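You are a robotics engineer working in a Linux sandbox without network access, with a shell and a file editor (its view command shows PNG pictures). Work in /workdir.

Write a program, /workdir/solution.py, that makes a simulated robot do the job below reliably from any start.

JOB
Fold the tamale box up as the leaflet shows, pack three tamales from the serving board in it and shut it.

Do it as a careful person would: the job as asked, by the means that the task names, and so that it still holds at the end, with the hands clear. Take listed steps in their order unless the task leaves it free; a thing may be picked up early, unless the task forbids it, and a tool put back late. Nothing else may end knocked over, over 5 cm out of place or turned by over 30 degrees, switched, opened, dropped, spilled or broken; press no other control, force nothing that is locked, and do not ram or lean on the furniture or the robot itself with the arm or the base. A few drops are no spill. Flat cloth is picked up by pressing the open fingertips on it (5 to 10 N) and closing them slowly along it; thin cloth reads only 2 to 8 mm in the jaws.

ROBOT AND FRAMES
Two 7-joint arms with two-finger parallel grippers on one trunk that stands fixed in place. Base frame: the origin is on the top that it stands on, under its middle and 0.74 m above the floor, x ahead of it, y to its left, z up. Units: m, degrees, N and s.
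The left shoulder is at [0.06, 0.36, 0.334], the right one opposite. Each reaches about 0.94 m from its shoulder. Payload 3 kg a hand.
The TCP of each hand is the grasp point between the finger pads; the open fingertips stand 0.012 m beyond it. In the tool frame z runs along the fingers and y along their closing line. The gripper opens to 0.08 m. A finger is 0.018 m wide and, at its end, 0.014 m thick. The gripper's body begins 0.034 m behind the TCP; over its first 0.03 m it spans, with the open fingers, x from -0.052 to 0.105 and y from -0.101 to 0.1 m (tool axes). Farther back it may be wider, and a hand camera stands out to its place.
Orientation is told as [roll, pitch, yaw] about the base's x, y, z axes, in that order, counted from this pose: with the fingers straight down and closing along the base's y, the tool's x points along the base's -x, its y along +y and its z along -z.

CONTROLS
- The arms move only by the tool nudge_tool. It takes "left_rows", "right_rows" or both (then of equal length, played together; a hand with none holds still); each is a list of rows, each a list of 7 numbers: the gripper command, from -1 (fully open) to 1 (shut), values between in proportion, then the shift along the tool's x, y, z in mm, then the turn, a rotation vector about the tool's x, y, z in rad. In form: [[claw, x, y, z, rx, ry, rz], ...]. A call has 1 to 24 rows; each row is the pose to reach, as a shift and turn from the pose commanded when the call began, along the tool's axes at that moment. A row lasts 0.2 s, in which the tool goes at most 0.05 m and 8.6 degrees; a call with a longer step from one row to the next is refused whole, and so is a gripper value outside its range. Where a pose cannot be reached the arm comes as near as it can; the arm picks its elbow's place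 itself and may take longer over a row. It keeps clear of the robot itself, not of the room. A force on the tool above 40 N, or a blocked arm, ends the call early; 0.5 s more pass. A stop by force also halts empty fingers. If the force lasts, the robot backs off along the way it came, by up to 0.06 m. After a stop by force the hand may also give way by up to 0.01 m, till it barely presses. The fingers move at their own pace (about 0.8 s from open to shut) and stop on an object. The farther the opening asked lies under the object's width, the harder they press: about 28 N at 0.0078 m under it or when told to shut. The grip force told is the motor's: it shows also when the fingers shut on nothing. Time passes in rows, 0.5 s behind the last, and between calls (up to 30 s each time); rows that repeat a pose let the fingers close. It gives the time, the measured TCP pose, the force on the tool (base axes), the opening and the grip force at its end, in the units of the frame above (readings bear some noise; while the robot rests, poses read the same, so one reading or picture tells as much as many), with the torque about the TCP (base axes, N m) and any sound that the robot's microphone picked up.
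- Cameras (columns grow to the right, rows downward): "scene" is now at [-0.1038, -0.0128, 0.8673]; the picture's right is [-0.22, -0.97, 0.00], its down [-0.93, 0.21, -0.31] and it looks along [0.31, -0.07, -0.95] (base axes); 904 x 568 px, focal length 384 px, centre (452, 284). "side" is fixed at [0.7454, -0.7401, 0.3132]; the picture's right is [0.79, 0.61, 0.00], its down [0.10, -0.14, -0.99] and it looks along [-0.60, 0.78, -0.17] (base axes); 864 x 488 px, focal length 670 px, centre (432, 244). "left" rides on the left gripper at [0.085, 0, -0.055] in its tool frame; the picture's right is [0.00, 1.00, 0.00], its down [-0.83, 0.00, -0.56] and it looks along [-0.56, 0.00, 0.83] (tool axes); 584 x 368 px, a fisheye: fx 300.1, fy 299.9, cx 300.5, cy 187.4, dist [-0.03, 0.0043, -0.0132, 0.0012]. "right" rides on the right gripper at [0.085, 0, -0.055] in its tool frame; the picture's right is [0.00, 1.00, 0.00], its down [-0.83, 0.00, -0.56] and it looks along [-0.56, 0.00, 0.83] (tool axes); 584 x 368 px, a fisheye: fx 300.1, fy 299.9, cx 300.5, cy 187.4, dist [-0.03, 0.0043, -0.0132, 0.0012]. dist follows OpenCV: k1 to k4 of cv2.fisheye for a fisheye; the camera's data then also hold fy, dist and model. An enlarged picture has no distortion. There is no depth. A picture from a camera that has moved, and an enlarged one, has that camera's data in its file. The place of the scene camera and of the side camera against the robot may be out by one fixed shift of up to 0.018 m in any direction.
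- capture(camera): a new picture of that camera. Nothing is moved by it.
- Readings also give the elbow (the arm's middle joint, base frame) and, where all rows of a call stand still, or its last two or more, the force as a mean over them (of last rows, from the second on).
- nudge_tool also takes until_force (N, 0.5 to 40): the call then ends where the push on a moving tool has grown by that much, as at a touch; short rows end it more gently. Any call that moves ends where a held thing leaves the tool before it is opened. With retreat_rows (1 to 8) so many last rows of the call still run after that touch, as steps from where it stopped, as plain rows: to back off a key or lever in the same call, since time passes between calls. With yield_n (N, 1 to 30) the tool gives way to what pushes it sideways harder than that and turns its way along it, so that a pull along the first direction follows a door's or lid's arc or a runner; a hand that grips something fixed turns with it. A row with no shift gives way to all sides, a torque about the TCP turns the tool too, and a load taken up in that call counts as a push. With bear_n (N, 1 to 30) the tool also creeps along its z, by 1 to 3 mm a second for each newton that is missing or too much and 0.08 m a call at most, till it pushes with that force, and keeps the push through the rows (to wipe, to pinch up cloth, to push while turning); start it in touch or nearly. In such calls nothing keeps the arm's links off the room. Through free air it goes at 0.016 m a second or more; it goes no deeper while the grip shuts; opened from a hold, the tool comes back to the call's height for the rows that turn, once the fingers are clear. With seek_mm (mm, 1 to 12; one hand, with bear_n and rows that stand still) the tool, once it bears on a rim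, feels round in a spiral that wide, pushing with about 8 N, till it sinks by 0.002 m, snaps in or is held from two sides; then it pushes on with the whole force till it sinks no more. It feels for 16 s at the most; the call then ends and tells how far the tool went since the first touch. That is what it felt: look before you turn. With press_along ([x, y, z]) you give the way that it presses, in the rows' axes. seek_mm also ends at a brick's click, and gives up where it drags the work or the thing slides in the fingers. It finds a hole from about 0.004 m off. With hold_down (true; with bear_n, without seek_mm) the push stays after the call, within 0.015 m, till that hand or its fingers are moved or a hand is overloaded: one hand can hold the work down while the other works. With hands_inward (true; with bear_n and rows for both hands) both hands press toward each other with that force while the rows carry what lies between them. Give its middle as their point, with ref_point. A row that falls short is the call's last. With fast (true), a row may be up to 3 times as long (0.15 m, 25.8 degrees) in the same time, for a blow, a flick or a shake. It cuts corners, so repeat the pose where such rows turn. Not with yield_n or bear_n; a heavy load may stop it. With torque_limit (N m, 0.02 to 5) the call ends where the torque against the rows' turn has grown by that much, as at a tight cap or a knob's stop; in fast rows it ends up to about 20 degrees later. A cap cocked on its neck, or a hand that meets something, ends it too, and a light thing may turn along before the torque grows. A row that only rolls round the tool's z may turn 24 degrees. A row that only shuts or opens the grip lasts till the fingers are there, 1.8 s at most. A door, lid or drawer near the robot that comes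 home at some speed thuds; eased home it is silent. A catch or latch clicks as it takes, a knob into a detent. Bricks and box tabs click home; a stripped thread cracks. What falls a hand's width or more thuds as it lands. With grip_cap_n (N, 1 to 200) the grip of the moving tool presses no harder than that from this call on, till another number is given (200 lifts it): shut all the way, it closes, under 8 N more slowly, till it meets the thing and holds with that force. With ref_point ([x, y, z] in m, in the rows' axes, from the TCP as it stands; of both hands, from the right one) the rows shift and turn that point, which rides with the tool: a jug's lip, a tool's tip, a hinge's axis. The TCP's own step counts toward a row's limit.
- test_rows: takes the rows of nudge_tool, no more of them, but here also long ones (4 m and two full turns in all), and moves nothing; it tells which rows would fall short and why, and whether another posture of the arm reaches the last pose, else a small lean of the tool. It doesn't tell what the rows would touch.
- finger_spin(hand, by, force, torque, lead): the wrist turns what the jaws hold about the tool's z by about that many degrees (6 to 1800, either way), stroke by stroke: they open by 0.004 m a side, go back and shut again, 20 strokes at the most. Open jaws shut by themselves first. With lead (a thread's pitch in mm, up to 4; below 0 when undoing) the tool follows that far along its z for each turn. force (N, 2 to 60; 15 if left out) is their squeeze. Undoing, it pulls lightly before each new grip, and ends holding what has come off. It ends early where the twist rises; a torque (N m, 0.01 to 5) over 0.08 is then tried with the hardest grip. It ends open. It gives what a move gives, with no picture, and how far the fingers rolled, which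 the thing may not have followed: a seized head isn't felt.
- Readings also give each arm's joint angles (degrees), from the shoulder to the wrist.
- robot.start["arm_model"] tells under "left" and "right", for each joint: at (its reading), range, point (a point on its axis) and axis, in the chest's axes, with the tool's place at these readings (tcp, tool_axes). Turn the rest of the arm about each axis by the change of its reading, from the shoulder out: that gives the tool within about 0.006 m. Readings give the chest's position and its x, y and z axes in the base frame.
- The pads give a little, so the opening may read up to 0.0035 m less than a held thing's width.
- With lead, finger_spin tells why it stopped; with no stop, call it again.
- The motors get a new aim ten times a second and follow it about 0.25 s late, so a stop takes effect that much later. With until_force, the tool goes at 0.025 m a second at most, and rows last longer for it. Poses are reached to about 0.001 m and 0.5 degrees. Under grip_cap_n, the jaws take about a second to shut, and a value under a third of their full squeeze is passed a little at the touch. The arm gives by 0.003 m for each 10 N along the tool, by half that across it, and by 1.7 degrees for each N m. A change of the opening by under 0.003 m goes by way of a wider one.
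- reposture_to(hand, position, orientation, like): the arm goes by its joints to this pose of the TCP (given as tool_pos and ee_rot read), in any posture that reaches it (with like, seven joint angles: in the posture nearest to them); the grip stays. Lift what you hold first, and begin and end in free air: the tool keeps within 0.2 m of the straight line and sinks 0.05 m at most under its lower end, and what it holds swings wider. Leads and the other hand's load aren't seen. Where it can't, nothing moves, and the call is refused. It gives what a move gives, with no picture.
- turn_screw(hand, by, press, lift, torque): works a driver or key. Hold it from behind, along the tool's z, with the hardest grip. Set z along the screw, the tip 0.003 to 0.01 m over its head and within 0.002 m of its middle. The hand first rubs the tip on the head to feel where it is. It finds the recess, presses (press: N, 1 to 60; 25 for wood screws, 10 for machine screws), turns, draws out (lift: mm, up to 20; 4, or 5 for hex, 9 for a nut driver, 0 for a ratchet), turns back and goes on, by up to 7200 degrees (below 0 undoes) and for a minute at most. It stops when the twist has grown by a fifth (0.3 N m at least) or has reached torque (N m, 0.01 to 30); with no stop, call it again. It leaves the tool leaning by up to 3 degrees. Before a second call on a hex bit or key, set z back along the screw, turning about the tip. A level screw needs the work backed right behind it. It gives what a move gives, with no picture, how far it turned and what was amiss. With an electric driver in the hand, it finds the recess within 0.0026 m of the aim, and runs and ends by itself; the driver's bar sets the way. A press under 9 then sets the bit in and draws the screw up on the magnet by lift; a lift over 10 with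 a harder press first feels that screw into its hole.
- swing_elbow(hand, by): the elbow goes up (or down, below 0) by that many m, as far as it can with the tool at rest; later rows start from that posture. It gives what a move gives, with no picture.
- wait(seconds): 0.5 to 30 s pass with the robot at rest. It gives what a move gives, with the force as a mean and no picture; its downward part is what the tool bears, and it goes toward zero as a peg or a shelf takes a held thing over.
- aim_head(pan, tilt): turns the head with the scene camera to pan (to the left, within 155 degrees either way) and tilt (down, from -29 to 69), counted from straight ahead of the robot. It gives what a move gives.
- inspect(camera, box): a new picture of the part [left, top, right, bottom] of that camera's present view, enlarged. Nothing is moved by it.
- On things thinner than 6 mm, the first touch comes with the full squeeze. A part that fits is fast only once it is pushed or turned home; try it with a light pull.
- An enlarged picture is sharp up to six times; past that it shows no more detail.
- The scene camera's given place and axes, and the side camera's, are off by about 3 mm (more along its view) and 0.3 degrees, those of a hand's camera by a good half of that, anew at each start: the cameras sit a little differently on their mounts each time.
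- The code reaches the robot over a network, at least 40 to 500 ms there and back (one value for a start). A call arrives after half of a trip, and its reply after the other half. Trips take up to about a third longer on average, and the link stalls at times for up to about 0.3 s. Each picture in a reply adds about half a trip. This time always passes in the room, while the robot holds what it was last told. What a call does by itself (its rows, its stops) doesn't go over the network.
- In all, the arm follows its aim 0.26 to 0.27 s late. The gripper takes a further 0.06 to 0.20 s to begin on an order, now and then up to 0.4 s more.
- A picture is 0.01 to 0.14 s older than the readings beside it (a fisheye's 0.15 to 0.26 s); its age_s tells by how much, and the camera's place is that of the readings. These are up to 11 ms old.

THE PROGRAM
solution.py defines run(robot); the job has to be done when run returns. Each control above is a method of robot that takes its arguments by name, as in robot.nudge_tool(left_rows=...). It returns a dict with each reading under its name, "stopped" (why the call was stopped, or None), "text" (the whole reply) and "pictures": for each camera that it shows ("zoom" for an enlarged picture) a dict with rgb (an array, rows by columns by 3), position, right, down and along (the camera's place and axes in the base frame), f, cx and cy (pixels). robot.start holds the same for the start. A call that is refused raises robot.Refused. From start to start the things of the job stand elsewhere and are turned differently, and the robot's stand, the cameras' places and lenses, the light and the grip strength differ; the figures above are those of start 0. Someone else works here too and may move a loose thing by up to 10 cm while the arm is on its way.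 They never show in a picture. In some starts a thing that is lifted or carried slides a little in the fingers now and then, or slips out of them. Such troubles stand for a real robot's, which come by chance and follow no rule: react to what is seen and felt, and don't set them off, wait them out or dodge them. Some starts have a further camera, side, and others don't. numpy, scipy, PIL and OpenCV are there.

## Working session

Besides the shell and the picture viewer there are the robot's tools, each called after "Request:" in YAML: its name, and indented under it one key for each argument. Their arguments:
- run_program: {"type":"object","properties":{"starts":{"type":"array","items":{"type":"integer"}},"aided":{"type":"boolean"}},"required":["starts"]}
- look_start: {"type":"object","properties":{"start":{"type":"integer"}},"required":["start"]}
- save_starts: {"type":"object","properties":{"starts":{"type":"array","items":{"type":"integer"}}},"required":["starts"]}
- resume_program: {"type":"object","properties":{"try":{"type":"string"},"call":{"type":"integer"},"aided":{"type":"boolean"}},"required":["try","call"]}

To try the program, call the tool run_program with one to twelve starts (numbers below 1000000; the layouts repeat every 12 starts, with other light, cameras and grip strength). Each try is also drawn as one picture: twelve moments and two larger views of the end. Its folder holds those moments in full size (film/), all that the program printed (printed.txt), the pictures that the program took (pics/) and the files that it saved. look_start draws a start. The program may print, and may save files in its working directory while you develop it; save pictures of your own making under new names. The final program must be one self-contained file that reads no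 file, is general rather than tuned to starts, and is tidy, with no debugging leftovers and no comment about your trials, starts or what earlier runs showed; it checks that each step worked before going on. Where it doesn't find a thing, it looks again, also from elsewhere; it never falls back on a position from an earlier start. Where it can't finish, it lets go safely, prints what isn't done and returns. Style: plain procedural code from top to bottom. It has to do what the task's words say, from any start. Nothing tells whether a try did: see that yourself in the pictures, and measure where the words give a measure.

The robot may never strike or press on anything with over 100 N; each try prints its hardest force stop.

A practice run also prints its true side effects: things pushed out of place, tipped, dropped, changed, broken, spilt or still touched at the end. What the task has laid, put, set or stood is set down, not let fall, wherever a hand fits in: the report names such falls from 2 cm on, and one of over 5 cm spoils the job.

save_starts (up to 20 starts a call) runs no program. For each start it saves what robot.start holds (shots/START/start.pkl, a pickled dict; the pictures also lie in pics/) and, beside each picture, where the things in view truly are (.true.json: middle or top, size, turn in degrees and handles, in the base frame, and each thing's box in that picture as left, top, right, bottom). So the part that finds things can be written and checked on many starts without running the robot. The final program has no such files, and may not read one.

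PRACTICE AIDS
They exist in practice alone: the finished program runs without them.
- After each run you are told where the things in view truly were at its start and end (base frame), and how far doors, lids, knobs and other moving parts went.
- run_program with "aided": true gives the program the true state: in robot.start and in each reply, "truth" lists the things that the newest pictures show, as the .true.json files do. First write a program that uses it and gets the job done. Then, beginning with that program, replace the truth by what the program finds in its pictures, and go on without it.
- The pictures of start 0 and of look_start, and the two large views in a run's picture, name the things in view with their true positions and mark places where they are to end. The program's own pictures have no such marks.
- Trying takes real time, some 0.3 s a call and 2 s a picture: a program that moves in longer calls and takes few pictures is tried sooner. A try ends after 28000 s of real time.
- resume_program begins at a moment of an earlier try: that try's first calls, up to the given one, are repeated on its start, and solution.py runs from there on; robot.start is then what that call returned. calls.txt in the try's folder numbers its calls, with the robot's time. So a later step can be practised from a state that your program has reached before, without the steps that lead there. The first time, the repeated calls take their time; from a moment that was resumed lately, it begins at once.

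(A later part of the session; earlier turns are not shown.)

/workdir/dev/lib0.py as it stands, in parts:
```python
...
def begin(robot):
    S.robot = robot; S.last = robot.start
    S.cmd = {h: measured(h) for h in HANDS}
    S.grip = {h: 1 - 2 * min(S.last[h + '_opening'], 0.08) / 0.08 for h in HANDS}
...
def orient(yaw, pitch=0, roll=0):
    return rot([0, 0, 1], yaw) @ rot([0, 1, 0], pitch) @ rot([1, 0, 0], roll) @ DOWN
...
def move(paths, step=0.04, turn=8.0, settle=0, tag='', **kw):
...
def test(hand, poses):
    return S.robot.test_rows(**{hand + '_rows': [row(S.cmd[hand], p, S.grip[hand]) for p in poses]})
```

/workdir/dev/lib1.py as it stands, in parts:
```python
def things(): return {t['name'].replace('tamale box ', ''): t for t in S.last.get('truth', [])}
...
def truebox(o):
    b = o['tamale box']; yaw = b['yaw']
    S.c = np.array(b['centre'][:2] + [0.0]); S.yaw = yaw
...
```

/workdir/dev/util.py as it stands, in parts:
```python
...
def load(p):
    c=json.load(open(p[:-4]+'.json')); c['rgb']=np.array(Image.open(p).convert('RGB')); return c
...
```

View /tmp/m.png

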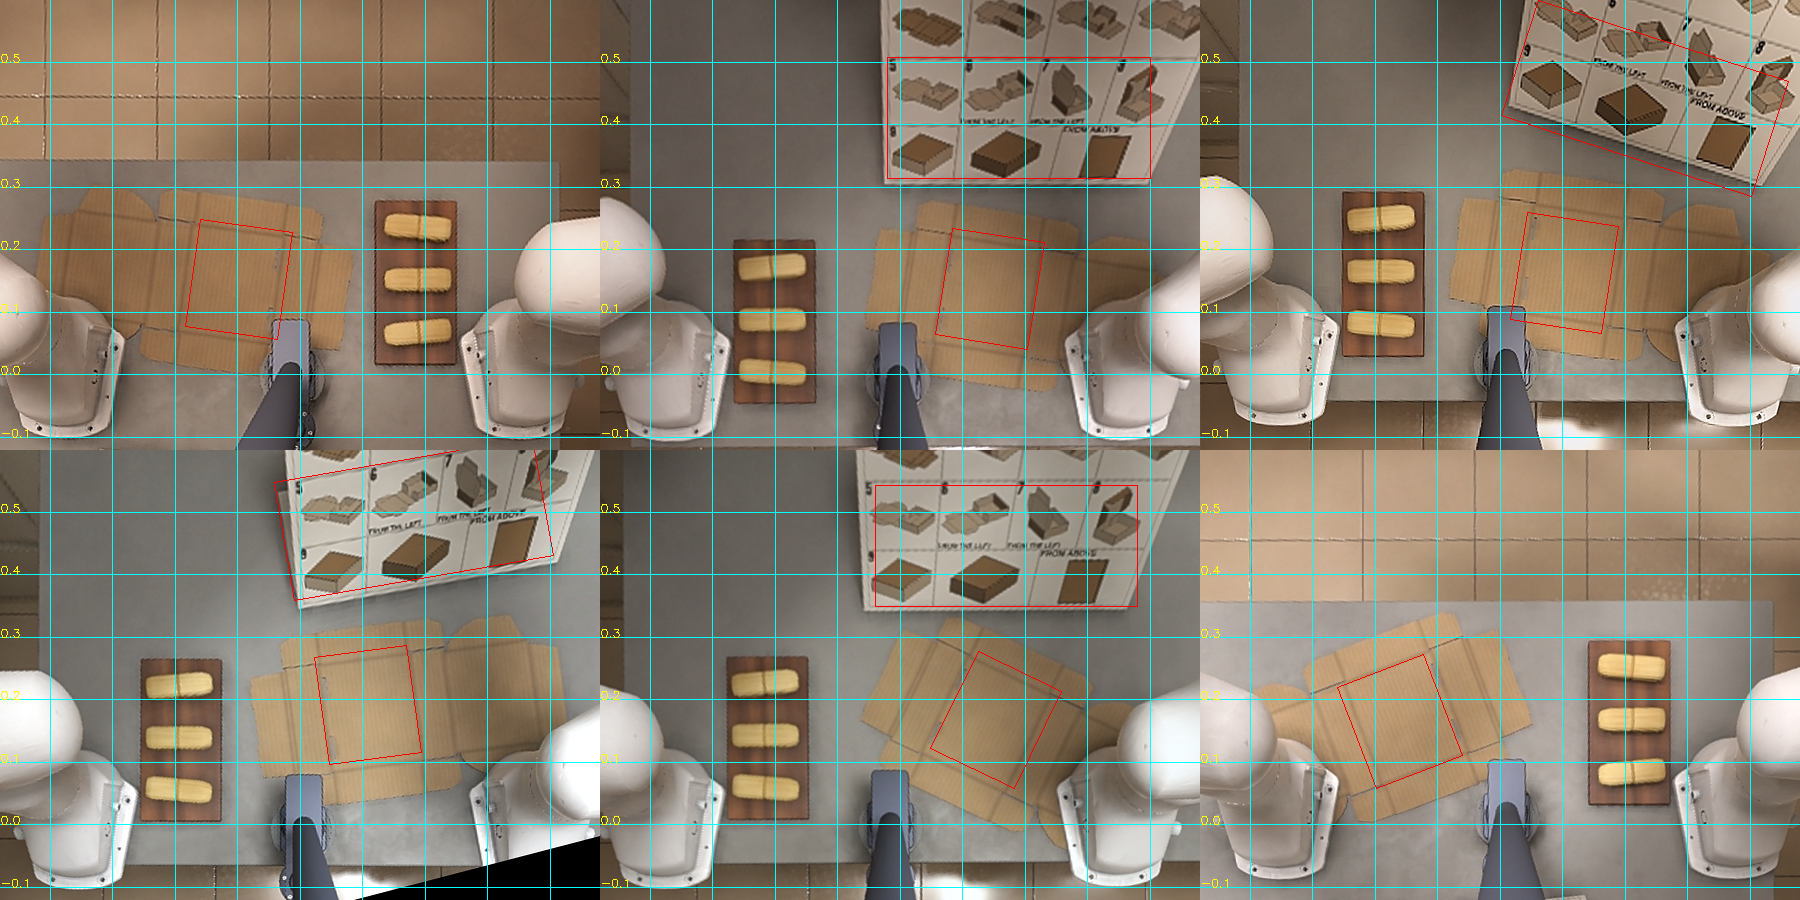

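```bash
cd /workdir; ls; ls dev runs; cat dev/lib0.py; cat dev/lib1.py; cat dev/e9.py; cat dev/e10.py
```

```text
dev
pics
runs
shots
solution.py
start0
dev:
e1.py
e10.py
e2.py
e3.py
e4.py
e5.py
e6.py
e7.py
e8.py
e9.py
lib0.py
lib1.py
mont.py
r1.py
r2.py
util.py

runs:
002_start8
003_start8
004_start0
005_start0
006_start0
007_start0
008_start0
009_start0
010_start0
010_start3
010_start9
011_start0
012_start0
013_start0
014_start0
import numpy as np, cv2, time
from scipy.spatial.transform import Rotation as Rot
DOWN = np.diag([-1.0, 1.0, -1.0])
HANDS = ('left', 'right')
class S: pass
def rot(axis, deg):
    return Rot.from_rotvec(np.asarray(axis, float) * np.radians(deg)).as_matrix()
def measured(hand):
    r = S.last
    return np.array(r[hand + '_tool_pos']), Rot.from_euler('xyz', r[hand + '_ee_rot'], degrees=True).as_matrix() @ DOWN
def begin(robot):
    S.robot = robot; S.last = robot.start
    S.cmd = {h: measured(h) for h in HANDS}
    S.grip = {h: 1 - 2 * min(S.last[h + '_opening'], 0.08) / 0.08 for h in HANDS}
def claw(w): return float(np.clip(1 - w / 0.04, -1, 1))
def orient(yaw, pitch=0, roll=0):
    return rot([0, 0, 1], yaw) @ rot([0, 1, 0], pitch) @ rot([1, 0, 0], roll) @ DOWN
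def lerp(a, b, t):
    return (a[0] + (b[0] - a[0]) * t, a[1] @ Rot.from_rotvec(Rot.from_matrix(a[1].T @ b[1]).as_rotvec() * t).as_matrix())
def row(base, pose, g):
    return [float(g)] + list(1000 * base[1].T @ (pose[0] - base[0])) + list(Rot.from_matrix(base[1].T @ pose[1]).as_rotvec())
def show(tag, hands=HANDS):
    r = S.last
    for h in hands:
        p, R = measured(h)
        print(f"{tag:10s} t={r['t']:.1f} {h[0]} p={np.round(p*1000,1)} err={np.round((p-S.cmd[h][0])*1000,1)} {np.degrees(Rot.from_matrix(R.T@S.cmd[h][1]).magnitude()):.1f} F={[round(f,1) for f in r.get(h+'_mean force',r[h+'_wrist_force'])]} o={r[h+'_opening']} q={[int(x) for x in r[h+'_joint angles']]}", (r['stopped'] or '')[:(40 if 'as much as was asked' in (r['stopped'] or '') else 300)])
def move(paths, step=0.04, turn=8.0, settle=0, tag='', **kw):
    hands = list(paths); n = len(paths[hands[0]])
    seq = {h: [] for h in hands}; cur = {h: S.cmd[h] for h in hands}; g = dict(S.grip)
    for i in range(n):
        k = 1
        for h in hands:
            w = paths[h][i]
            k = max(k, np.linalg.norm(w[0] - cur[h][0]) / step, np.degrees(Rot.from_matrix(cur[h][1].T @ w[1]).magnitude()) / turn)
        k = int(np.ceil(k - 1e-6))
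        for h in hands:
            w = paths[h][i]
            if len(w) > 2: g[h] = w[2]
            seq[h] += [(lerp(cur[h], w, (j + 1) / k), g[h]) for j in range(k)]
            cur[h] = w[:2]
    for h in hands: seq[h] += [seq[h][-1]] * settle
    N = len(seq[hands[0]])
    for a in range(0, N, 24):
        args = {h + '_rows': [row(S.cmd[h], p, gg) for p, gg in seq[h][a:a + 24]] for h in hands}
        S.last = S.robot.nudge_tool(**args, **kw)
        for h in hands: S.cmd[h], S.grip[h] = seq[h][a:a + 24][-1]
        if S.last['stopped']: break
    show(tag, hands)
    if S.last['stopped'] or 'bear_n' in kw:
        for h in hands: S.cmd[h] = measured(h)
    return S.last
def test(hand, poses):
    return S.robot.test_rows(**{hand + '_rows': [row(S.cmd[hand], p, S.grip[hand]) for p in poses]})
def things(): return {t['name'].replace('tamale box ', ''): t for t in S.last.get('truth', [])}
def peek(*cams):
    out = {}
    for c in cams:
        try: r = S.robot.capture(camera=c)
        except S.robot.Refused: continue
        out.update({t['name'].replace('tamale box ', ''): t for t in r.get('truth', [])})
    b = out.get('tamale box', {})
    print('   PEEK', b.get('centre'), b.get('yaw'), b.get('tilt'), {k: v['now'] for k, v in out.items() if 'now' in v and abs(v['now']) > 0.5})
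    return out
def truebox(o):
    b = o['tamale box']; yaw = b['yaw']
    S.c = np.array(b['centre'][:2] + [0.0]); S.yaw = yaw
def B(x, y, z):
    return S.c + rot([0, 0, 1], S.yaw) @ np.array([x, y, z]) / 1000
def wait(s=0.5, tag='wait', hands=HANDS):
    S.last = S.robot.wait(seconds=s); show(tag, hands)
def bf(h):
    r = S.last; return np.round(rot([0, 0, 1], -S.yaw) @ np.array(r.get(h + '_mean force', r[h + '_wrist_force'])), 1)
def bp(h): return np.round(rot([0, 0, 1], -S.yaw) @ (measured(h)[0] - S.c) * 1000, 1)
def show(tag, hands=HANDS):
    if not tag and not S.last['stopped']: return
    for h in hands:
        p, R = measured(h)
        e = rot([0, 0, 1], -S.yaw) @ (p - S.cmd[h][0]) * 1000
        st = S.last['stopped'] or ''
        print(f"{tag} t={S.last['t']:.0f} {h[0]} p={bp(h)} e={np.round(e,1)} F={bf(h)}", 'touch' if 'as much as was asked' in st else st[:200])
def run(robot):
    begin(robot); truebox(things()); S.yaw=-7.6
    move({'left':[(np.array([0.45,0.3,0.3]),orient(-60),1),(np.array([0.45,0.25,0.25]),orient(-180))]})
    R=orient(S.yaw)
    move({'right':[(np.array([0.35,-0.05,0.25]),orient(0),-1),(B(-45,0,100),R,-1),(B(-45,0,22),R)]},tag='go',settle=3)
    move({'right':[(B(-45,0,14),R)]},step=0.003)
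    move({'right':[S.cmd['right']]*4},tag='bear',bear_n=30,hold_down=True)
    R=orient(-180+S.yaw); Y=0; z=12.5
    move({'left':[(B(190,Y+30,200),R),(B(155,Y,20),R)]},settle=3)
    move({'left':[(B(155,Y,z),R)]},settle=8,step=0.002,tag='down')
    move({'left':[(B(143.5,Y,z),R)]},settle=8,step=0.002,tag='push')
    for y in (8,-8,0): move({'left':[(B(143.5,y,z),R)]},settle=8,step=0.002,tag='slide')
    move({'left':[(B(155,Y,z),R)]},step=0.002)
    z=11.9
    move({'left':[(B(155,Y,z),R)]},settle=4,step=0.002,tag='down')
    x=139.5
    move({'left':[(B(x,Y,z),R)]},settle=4,step=0.002,tag='push')
    def arc(a): return (B(x+4*np.sin(np.radians(a))-52*(1-np.cos(np.radians(a))),Y,z+48*np.sin(np.radians(a))),R)
    a0=0
    for a1 in (10,20,30,45):
        move({'left':[arc(a) for a in np.linspace(a0,a1,6)[1:]]},tag=f'arc{a1}',settle=3); a0=a1
        peek('side')
    move({'left':[(B(155,Y,35),R)]},step=0.004,settle=2)
    peek('side')
    robot.wait(seconds=10)
    peek('side')
def run(robot):
    begin(robot); S.c=np.array([0.1508,0.102,0]); S.yaw=-7.8
    R=orient(-180+S.yaw); Y=0
    def edge(a): return (B(86.5+52*np.cos(np.radians(a))+10.5,Y,52*np.sin(np.radians(a))+12-8),R)
    def face(a,r=44):
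        s,c=np.sin(np.radians(a)),np.cos(np.radians(a))
        return (B(86.5+r*c+1.5*s+9,Y,1.5+r*s-1.5*c+12),R)
    move({'left':[(B(155,Y,16),R)]},step=0.004)
    move({'left':[edge(a) for a in range(20,91,10)]+[face(100),face(110),face(120)]},step=0.005,settle=4,tag=f'face'); peek('side')
    move({'left':[face(100),(B(135,Y,50),R)]},step=0.005,settle=2)
    peek('side')
    move({'left':[edge(a) for a in range(50,91,10)]+[face(100),face(110),face(120),face(130)]},step=0.005,settle=4,tag=f'face'); peek('side')
    Rr=orient(S.yaw)
    move({'right':[(B(-45,0,50),Rr),(B(-45,-30,170),Rr)]})
    move({'left':[face(140),face(150)]},step=0.004,settle=4,tag=f'face'); peek('side')
    move({'left':[face(a) for a in (140,130,120,110,100,90)]+[(B(125,Y,55),R)]},step=0.005,settle=2); peek('side')
    move({'right':[(B(-45,0,50),Rr),(B(-45,0,20),Rr),(B(-45,0,11),Rr)]},step=0.02,settle=2)
    move({'left':[edge(a) for a in range(60,91,10)]+[face(100),face(110),face(120),face(130)]},step=0.005,settle=4,tag=f'face')
    move({'right':[(B(-45,0,50),Rr),(B(-45,-30,170),Rr)]})
    move({'left':[face(a) for a in (140,150,160,170)]},step=0.004,settle=4,tag=f'face'); peek('side')
    move({'left':[face(a) for a in (160,150,140,130,120,110,100,90)]+[(B(125,Y,55),R)]},step=0.005,settle=2); peek('side')
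    robot.wait(seconds=30)
    peek('side')
```

```bash
cd /workdir; cat dev/util.py; cat dev/mont.py; ls shots/0 shots/0/pics; cat shots/0/pics/*scene*.true.json | head -120
```

```text
import numpy as np, json, cv2
from PIL import Image
def load(p):
    c=json.load(open(p[:-4]+'.json')); c['rgb']=np.array(Image.open(p).convert('RGB')); return c
def project(c,P):
    P=np.asarray(P,float)
    d=P-np.array(c['position']); x=d@np.array(c['right']); y=d@np.array(c['down']); z=d@np.array(c['along'])
    if c.get('model')=='fisheye':
        r=np.hypot(x,y)+1e-12; th=np.arctan2(r,z); k=c['dist']
        td=th*(1+k[0]*th**2+k[1]*th**4+k[2]*th**6+k[3]*th**8)
        return np.stack([c['f']*td*x/r+c['cx'],c['fy']*td*y/r+c['cy']],-1)
    return np.stack([c['f']*x/z+c['cx'],c['f']*y/z+c['cy']],-1)
def rect(c,cx,cy,yaw,xr,yr,res,z=0.003):
    xs=np.arange(xr[0],xr[1],res); ys=np.arange(yr[1],yr[0],-res)
    X,Y=np.meshgrid(xs,ys); a=np.radians(yaw)
    P=np.stack([cx+X*np.cos(a)-Y*np.sin(a),cy+X*np.sin(a)+Y*np.cos(a),X*0+z],-1)
    uv=project(c,P).astype(np.float32)
    return cv2.remap(c['rgb'],uv[...,0],uv[...,1],cv2.INTER_CUBIC)
import sys
from PIL import Image
def mont(files,cols=2,w=None,out='/tmp/m.png'):
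    ims=[Image.open(f).convert('RGB') for f in files]
    w=w or max(i.width for i in ims)
    ims=[i.resize((w,int(i.height*w/i.width)),Image.LANCZOS) for i in ims]
    h=max(i.height for i in ims); rows=(len(ims)+cols-1)//cols
    W=Image.new('RGB',(w*cols,h*rows))
    for k,i in enumerate(ims): W.paste(i,((k%cols)*w,(k//cols)*h))
    W.save(out)
if __name__=='__main__': mont(sys.argv[3:],int(sys.argv[1]),int(sys.argv[2]))
shots/0:
pics
start.pkl

shots/0/pics:
000_left.json
000_left.png
000_left.true.json
000_right.json
000_right.png
000_right.true.json
000_scene.json
000_scene.png
000_scene.true.json
000_side.json
000_side.png
000_side.true.json
{"time_s": 0.0, "things": [{"name": "tamale box", "centre": [0.153, 0.098, 0.002], "size": [0.173, 0.148, 0.003], "yaw": -8.0, "tilt": 0, "foot_top_z": [0.0, 0.003], "box": [344, 276, 411, 354]}, {"name": "tamale", "centre": [0.072, -0.195, 0.022], "size": [0.036, 0.104, 0.02], "yaw": 5.0, "tilt": 0, "foot_top_z": [0.012, 0.032], "box": [486, 304, 533, 330]}, {"name": "tamale box inside", "top": [0.153, 0.1, 0.003], "size": [0.146, 0.111], "yaw": -8.0}, {"name": "tamale", "centre": [0.154, -0.195, 0.022], "size": [0.036, 0.104, 0.02], "yaw": 0.0, "tilt": 0, "foot_top_z": [0.012, 0.032], "box": [477, 273, 523, 295]}, {"name": "tamale", "centre": [0.236, -0.195, 0.022], "size": [0.036, 0.104, 0.02], "yaw": -5.0, "tilt": 0, "foot_top_z": [0.012, 0.032], "box": [469, 243, 513, 261]}, {"name": "tamale box right side", "centre": [0.265, 0.083, 0.002], "moves": "turns", "axis": [-0.13, -0.99, 0.0], "pivot": [0.239, 0.087, 0.002], "now": -0.0, "shut_open": [90.0, 0.0], "box": [346, 256, 406, 281]}, {"name": "tamale box right back ear", "centre": [0.278, 0.182, 0.002], "handles": [[0.277, 0.205, 0.002]], "moves": "turns", "axis": [0.99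, -0.13, 0.0], "pivot": [0.275, 0.153, 0.002], "now": 0.0, "shut_open": [90.0, 0.0], "box": [321, 261, 346, 282]}]}
```

View /workdir/start0/pics/000_scene.png

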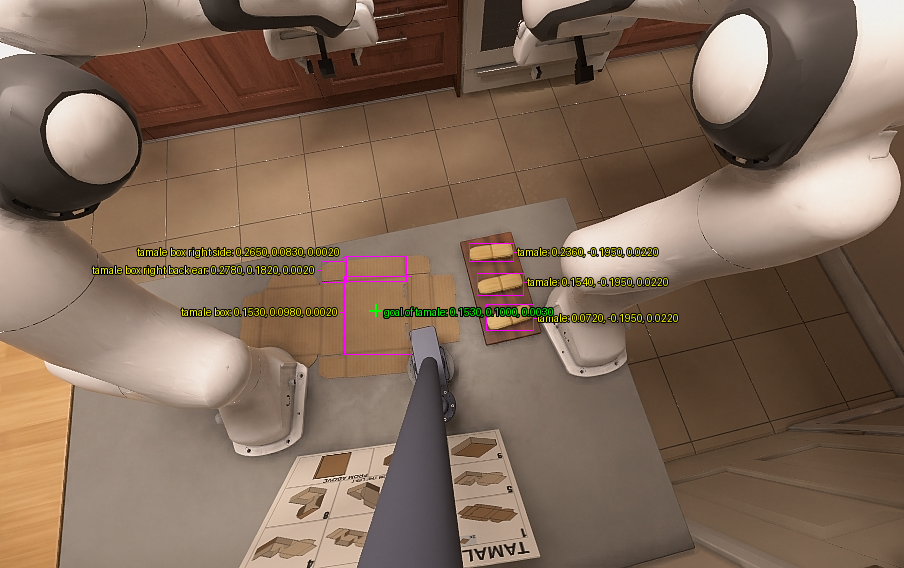

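View /workdir/start0/pics/000_side.png

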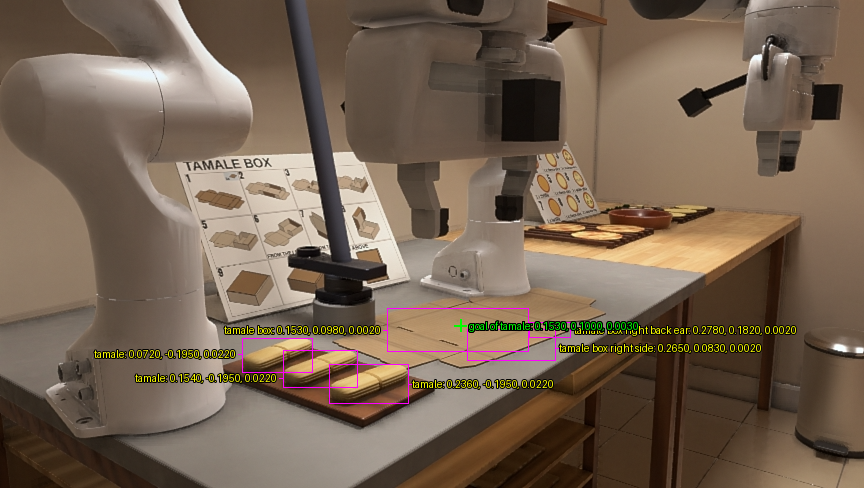

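```bash
cd /workdir; ls pics runs/014_start0 runs/014_start0/pics runs/014_start0/film runs/00[23]_start8/pics; cat runs/014_start0/printed.txt
```

```text
pics:

runs/002_start8/pics:
000_left.json
000_left.png
000_right.json
000_right.png
000_scene.json
000_scene.png
000_side.json
000_side.png
001_zoom.json
001_zoom.png
002_zoom.json
002_zoom.png
003_zoom.json
003_zoom.png
004_zoom.json
004_zoom.png
005_zoom.json
005_zoom.png
006_zoom.json
006_zoom.png
007_zoom.json
007_zoom.png
008_zoom.json
008_zoom.png
009_zoom.json
009_zoom.png

runs/003_start8/pics:
000_left.json
000_left.png
000_right.json
000_right.png
000_scene.json
000_scene.png
000_side.json
000_side.png
010_left.json
010_left.png
011_right.json
011_right.png
012_scene.json
012_scene.png
013_side.json
013_side.png

runs/014_start0:
calls.txt
film
film.png
pics
printed.txt
solution.py

runs/014_start0/film:
00_57s.png
01_66s.png
02_72s.png
03_72s.png
04_78s.png
05_86s.png
06_93s.png
07_98s.png
08_104s.png
09_104s.png
10_135s.png
11_136s.png

runs/014_start0/pics:
034_side.json
034_side.png
039_side.json
039_side.png
042_side.json
042_side.png
044_side.json
044_side.png
048_side.json
048_side.png
051_side.json
051_side.png
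057_side.json
057_side.png
061_side.json
061_side.png
064_side.json
064_side.png
face t=67 l p=[79.3 -0.  54.8] e=[ 4.5 -0.   2.4] F=[ 2.9 -0.2  0.9] 
   PEEK [0.15, 0.101, 0.002] -8.0 0 {'right side': 112.4}
   PEEK [0.15, 0.101, 0.002] -8.0 0 {'right side': 61.5}
face t=76 l p=[79.8  1.5 54.2] e=[11.5  1.5  6. ] F=[0.8 0.3 2.1] 
   PEEK [0.15, 0.101, 0.002] -8.0 0 {'right side': 112.3}
face t=80 l p=[68.2  0.9 42.3] e=[10.1  0.9  5.5] F=[-0.2  0.1 -0. ] 
   PEEK [0.098, 0.114, 0.002] -13.0 0 {'right side': 62.3}
   PEEK [0.098, 0.114, 0.002] -13.0 0 {'right side': 62.3}
 t=88 r p=[-41.8  -0.4  15.3] e=[ 3.2 -0.4  4.3] F=[ 0.2 -0.3  0.9] stopped in row 3 (right hand): the force on the tool passed its limit at 40 N (the readings are from after the stop); the commanded pose is now the measured one
face t=93 l p=[79.3  1.6 53.4] e=[11.   1.6  5.2] F=[ 0.2  0.2 -0.2] 
face t=98 l p=[62.8  2.  29.5] e=[10.4  2.   6.9] F=[0.3 0.2 0.6] 
   PEEK [0.089, 0.117, 0.002] -13.0 0 {'right side': 60.5}
   PEEK [0.089, 0.117, 0.002] -13.0 0 {'right side': 60.5}
   PEEK [0.089, 0.117, 0.002] -13.0 0 {'right side': 60.5}
```

```bash
cd /workdir; python3 dev/mont.py 3 520 runs/002_start8/pics/00[1-9]_zoom.png
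```

```text
(no output)
```

View /tmp/m.png

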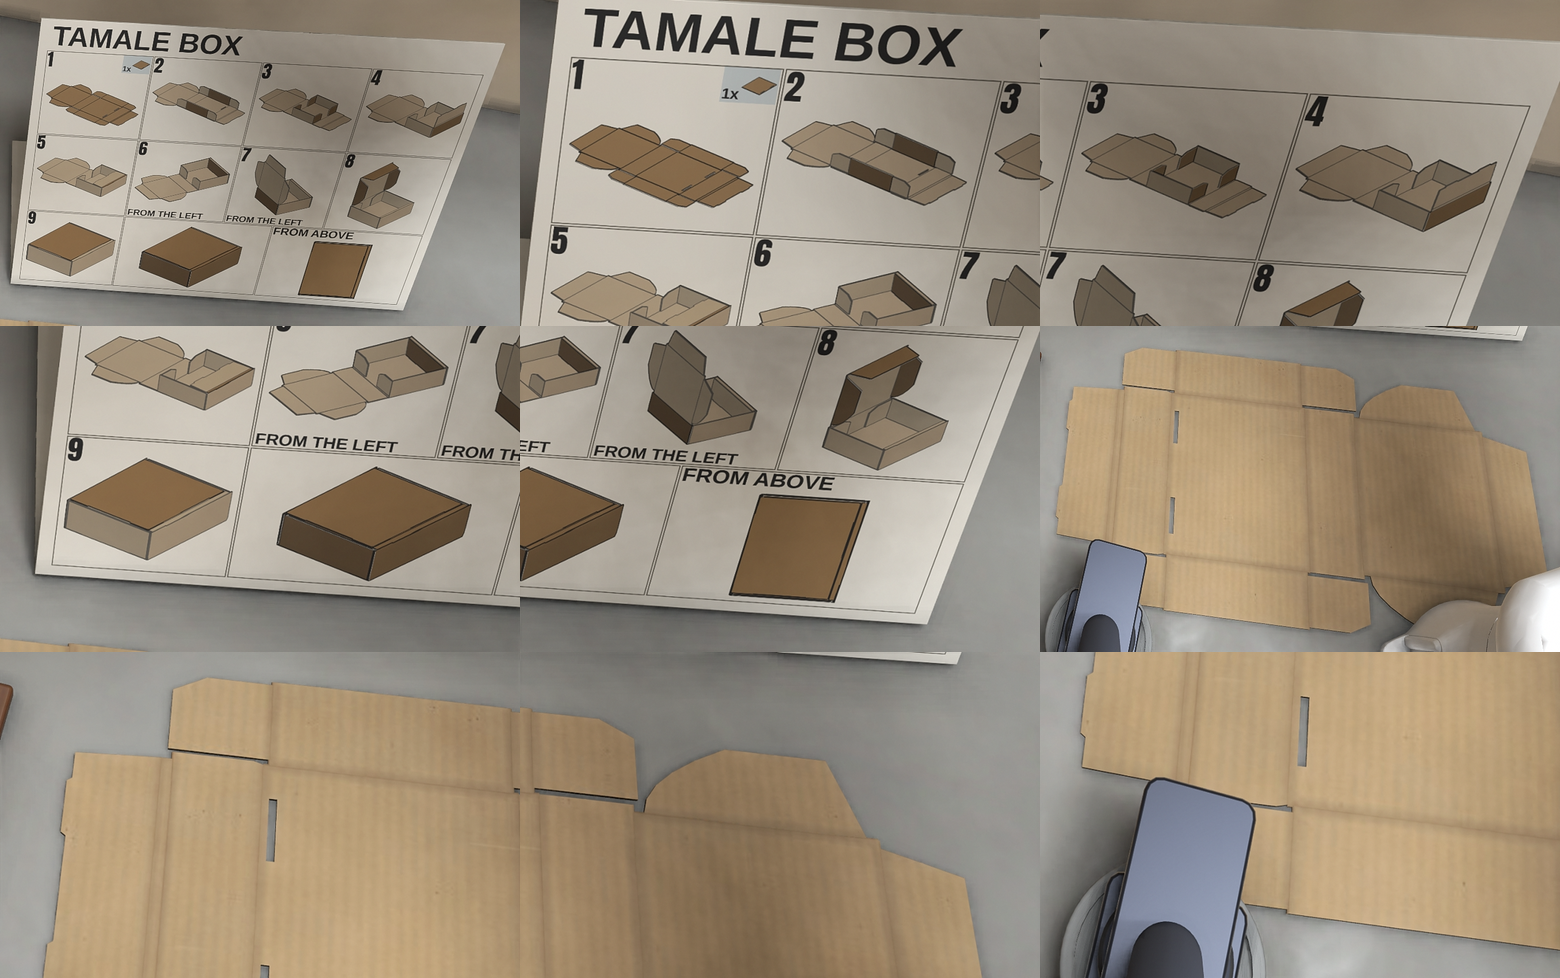

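```bash
cd /workdir; cat dev/r1.py; echo ------; cat dev/r2.py; python3 -c "
import pickle
s=pickle.load(open('shots/0/start.pkl','rb'))
print(s.keys()); import json; print(json.dumps(s['arm_model']))
for i in range(12):
    s=pickle.load(open(f'shots/{i}/start.pkl','rb')); print(i,s['left_tool_pos'],s['right_tool_pos'],s['left_ee_rot'],s['head pan, tilt'],s['chest position'],s['arm_model']['left']['joints'][0]['point'] if 'joints' in s['arm_model']['left'] else '')
"
```

```text
from util import *
c=load('../runs/002_start8/pics/006_zoom.png')
res=0.0004
im=rect(c,0.192,-0.109,-172,(-0.16,0.16),(-0.21,0.33),res)
im=np.ascontiguousarray(np.rot90(im,-1))  # y to right, x down
for y in range(-200,330,20):
    u=int((y/1000+0.21)/res); cv2.line(im,(u,0),(u,10),(255,0,0),1); cv2.putText(im,str(y),(u-12,22),0,0.35,(255,255,0),1)
for x in range(-140,160,20):
    v=int((x/1000+0.16)/res); cv2.line(im,(0,v),(10,v),(255,0,0),1); cv2.putText(im,str(x),(12,v+4),0,0.35,(255,255,0),1)
Image.fromarray(im).save('/tmp/m.png')
------
from util import *
ims=[]
for s in (0,2,4,8,9,11):
    c=load(f'../shots/{s}/pics/000_scene.png')
    T={t['name']:t for t in json.load(open(f'../shots/{s}/pics/000_scene.true.json'))['things']}
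    res=0.0016
    im=np.ascontiguousarray(rect(c,0,0,-90,(-0.48,0.48),(-0.12,0.6),res,0.0))
    P=lambda x,y:(int((0.48-y)/res),int((0.6-x)/res))
    for x in np.arange(-0.1,0.6,0.1): cv2.line(im,P(x,0.48),P(x,-0.48),(0,255,255),1); cv2.putText(im,f'{x:.1f}',P(x,0.48),0,0.4,(255,255,0),1)
    for y in np.arange(-0.4,0.5,0.1): cv2.line(im,P(-0.12,y),P(0.6,y),(0,255,255),1)
    for n in ('tamale box','box leaflet'):
        if n in T:
            t=T[n]; a=np.radians(t['yaw']); pts=[P(t['centre'][0]+u*np.cos(a)*t['size'][0]/2-v*np.sin(a)*t['size'][1]/2,t['centre'][1]+u*np.sin(a)*t['size'][0]/2+v*np.cos(a)*t['size'][1]/2) for u,v in ((1,1),(1,-1),(-1,-1),(-1,1))]
            cv2.polylines(im,[np.array(pts)],True,(255,0,0),1)
    ims.append(im)
Image.fromarray(np.vstack([np.hstack(ims[:3]),np.hstack(ims[3:])])).save('/tmp/m.png')
dict_keys(['stopped', 'text', 't', 'left_tool_pos', 'left_ee_rot', 'left_wrist_force', 'left_ft_torque', 'left_opening', 'left_grasp_force', 'left_joint angles', 'left_elbow', 'right_tool_pos', 'right_ee_rot', 'right_wrist_force', 'right_ft_torque', 'right_opening', 'right_grasp_force', 'right_joint angles', 'right_elbow', 'chest position', 'chest axes', 'head pan, tilt', 'pictures', 'arm_model'])
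{"left": {"at": [23.04, 14.96, 5.95, 106.76, -1.8, 58.37, 29.73], "range": [[-164.0, 164.0], [-99.0, 99.0], [-164.0, 164.0], [6.0, 174.0], [-164.0, 164.0], [-33.0, 179.0], [-209.0, 119.0]], "point": [[0.06, 0.36, 0.0], [0.06, 0.36, 0.0], [0.1351, 0.3281, 0.3053], [0.2047, 0.2892, 0.2841], [0.5274, 0.1078, 0.153], [0.5274, 0.1078, 0.153], [0.6038, 0.0641, 0.046]], "axis": [[0.0, 0.0, -1.0], [0.3914, 0.9202, 0.0], [-0.2376, 0.1011, -0.9661], [0.4815, 0.876, -0.0268], [-0.7393, 0.4224, 0.5244], [0.4961, 0.8683, 0.0], [0.0, 0.0, 1.0]], "slides": [false, false, false, false, false, false, false], "tcp": [0.6038, 0.0641, -0.054], "tool_axes": [[-1.0, 0.0001, 0.0], [0.0001, 1.0, 0.0], [0.0, 0.0, -1.0]]}, "right": {"at": [-3.95, -12.28, 0.9, 143.13, 0.25, 49.16, -3.22], "range": [[-164.0, 164.0], [-99.0, 99.0], [-164.0, 164.0], [6.0, 174.0], [-164.0, 164.0], [-33.0, 179.0], [-209.0, 119.0]], "point": [[0.06, -0.36, 0.0], [0.06, -0.36, 0.0], [-0.0071, -0.3554, 0.3088], [0.0734, -0.3596, 0.3264], [0.4173, -0.3787, 0.1376], [0.4173, -0.3787, 0.1376], [0.5052, -0.3837, 0.0306]], "axis": [[0.0, 0.0, 1.0], [0.0689, 0.9976, 0.0], [-0.2122, 0.0147, 0.9771], [0.0536, 0.9986, -0.0033], [0.7552, -0.0427, -0.6541], [0.0565, 0.9984, 0.0], [-0.0001, 0.0, -1.0]], "slides": [false, false, false, false, false, false, false], "tcp": [0.5052, -0.3837, -0.0694], "tool_axes": [[-1.0, 0.0002, 0.0001], [0.0002, 1.0, 0.0], [-0.0001, 0.0, -1.0]]}}
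0 [0.6037, 0.0638, 0.28] [0.505, -0.3838, 0.2646] [0.0, 0.0, 0.0] [-12.9, 71.7] [0.0001, -0.0001, 0.334] 
1 [0.5261, 0.4318, 0.2859] [0.5156, -0.0681, 0.2827] [0.0, 0.0, 0.0] [11.6, 69.2] [0.0, -0.0001, 0.3339] 
2 [0.4256, 0.5197, 0.3423] [0.5875, 0.002, 0.3255] [0.0, 0.0, 0.0] [5.6, 71.8] [0.0, 0.0, 0.334] 
3 [0.5877, 0.3535, 0.3215] [0.6401, -0.0521, 0.2798] [0.0, 0.0, 0.0] [0.8, 69.3] [0.0, -0.0, 0.3338] 
4 [0.43, 0.4796, 0.2353] [0.5286, -0.004, 0.3262] [0.0, 0.0, 0.1] [-4.6, 67.5] [-0.0, -0.0001, 0.334] 
5 [0.57, 0.3709, 0.2987] [0.5807, -0.1672, 0.2896] [0.0, 0.0, 0.0] [18.7, 67.5] [-0.0001, 0.0001, 0.3342] 
6 [0.5159, 0.2876, 0.252] [0.5111, -0.0841, 0.3295] [0.0, 0.0, 0.0] [-8.7, 63.2] [0.0001, -0.0001, 0.3338] 
7 [0.4747, 0.3129, 0.2738] [0.5752, -0.0719, 0.3039] [0.0, 0.0, 0.0] [-8.9, 69.4] [-0.0, -0.0, 0.3339] 
8 [0.5054, 0.4647, 0.2568] [0.664, -0.1227, 0.2979] [0.0, 0.0, 0.0] [14.5, 59.1] [-0.0001, 0.0002, 0.334] 
9 [0.6033, 0.2966, 0.2796] [0.5997, -0.218, 0.3182] [0.0, 0.0, 0.0] [13.0, 66.4] [0.0001, 0.0001, 0.3339] 
10 [0.6311, 0.147, 0.25] [0.4577, -0.392, 0.3394] [0.0, 0.0, 0.0] [9.4, 71.7] [-0.0001, -0.0, 0.334] 
11 [0.54, 0.2022, 0.3233] [0.5934, -0.2628, 0.3114] [0.0, 0.0, 0.0] [-5.4, 70.3] [0.0001, 0.0001, 0.3339] 
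```

```bash
cd /workdir; grep -h -i "short" runs/*/printed.txt | cut -c1-600 | head -12; cat > dev/e11.py <<'EOF'
def run(robot):
    begin(robot); truebox(things())
    move({'left':[(np.array([0.45,0.45,0.3]),orient(0),1)],'right':[(np.array([0.3,-0.05,0.25]),orient(0),1)]})
    def ok(hand,poses):
        r=test(hand,poses); return r
    r=test('right',[(np.array([0.06,0.0,z]),orient(0)) for z in (0.25,0.2,0.15,0.12,0.1,0.08,0.06,0.04,0.02)])
    print({k:v for k,v in r.items() if k!='pictures'})
    r=test('right',[(np.array([x,0.0,0.03]),orient(180 if x<0.29 else 90)) for x in (0.3,0.25,0.2,0.18,0.16,0.14,0.12,0.1,0.08)])
    print({k:v for k,v in r.items() if k!='pictures'})
EOF
cat dev/lib0.py dev/lib1.py dev/e11.py > solution.py
```

```text
{'stopped': None, 'text': 'right hand would fall short: row 2, 3, 4 (row 2: joint 2, 4 at its end (1 is at the shoulder); short by 0.102 m and 14.0 degrees; no clear posture reaches the last pose from here; it does with the tool turned by [-11.0, -11.0, 0.0] degrees about the base axes)', 'right hand would fall short': 'row 2, 3, 4 (row 2: joint 2, 4 at its end (1 is at the shoulder); short by 0.102 m and 14.0 degrees; no clear posture reaches the last pose from here; it does with the tool turned by [-11.0, -11.0, 0.0] degrees about the base axes)', 'truth': [{'name': 'tamale box', 'centre': [
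```

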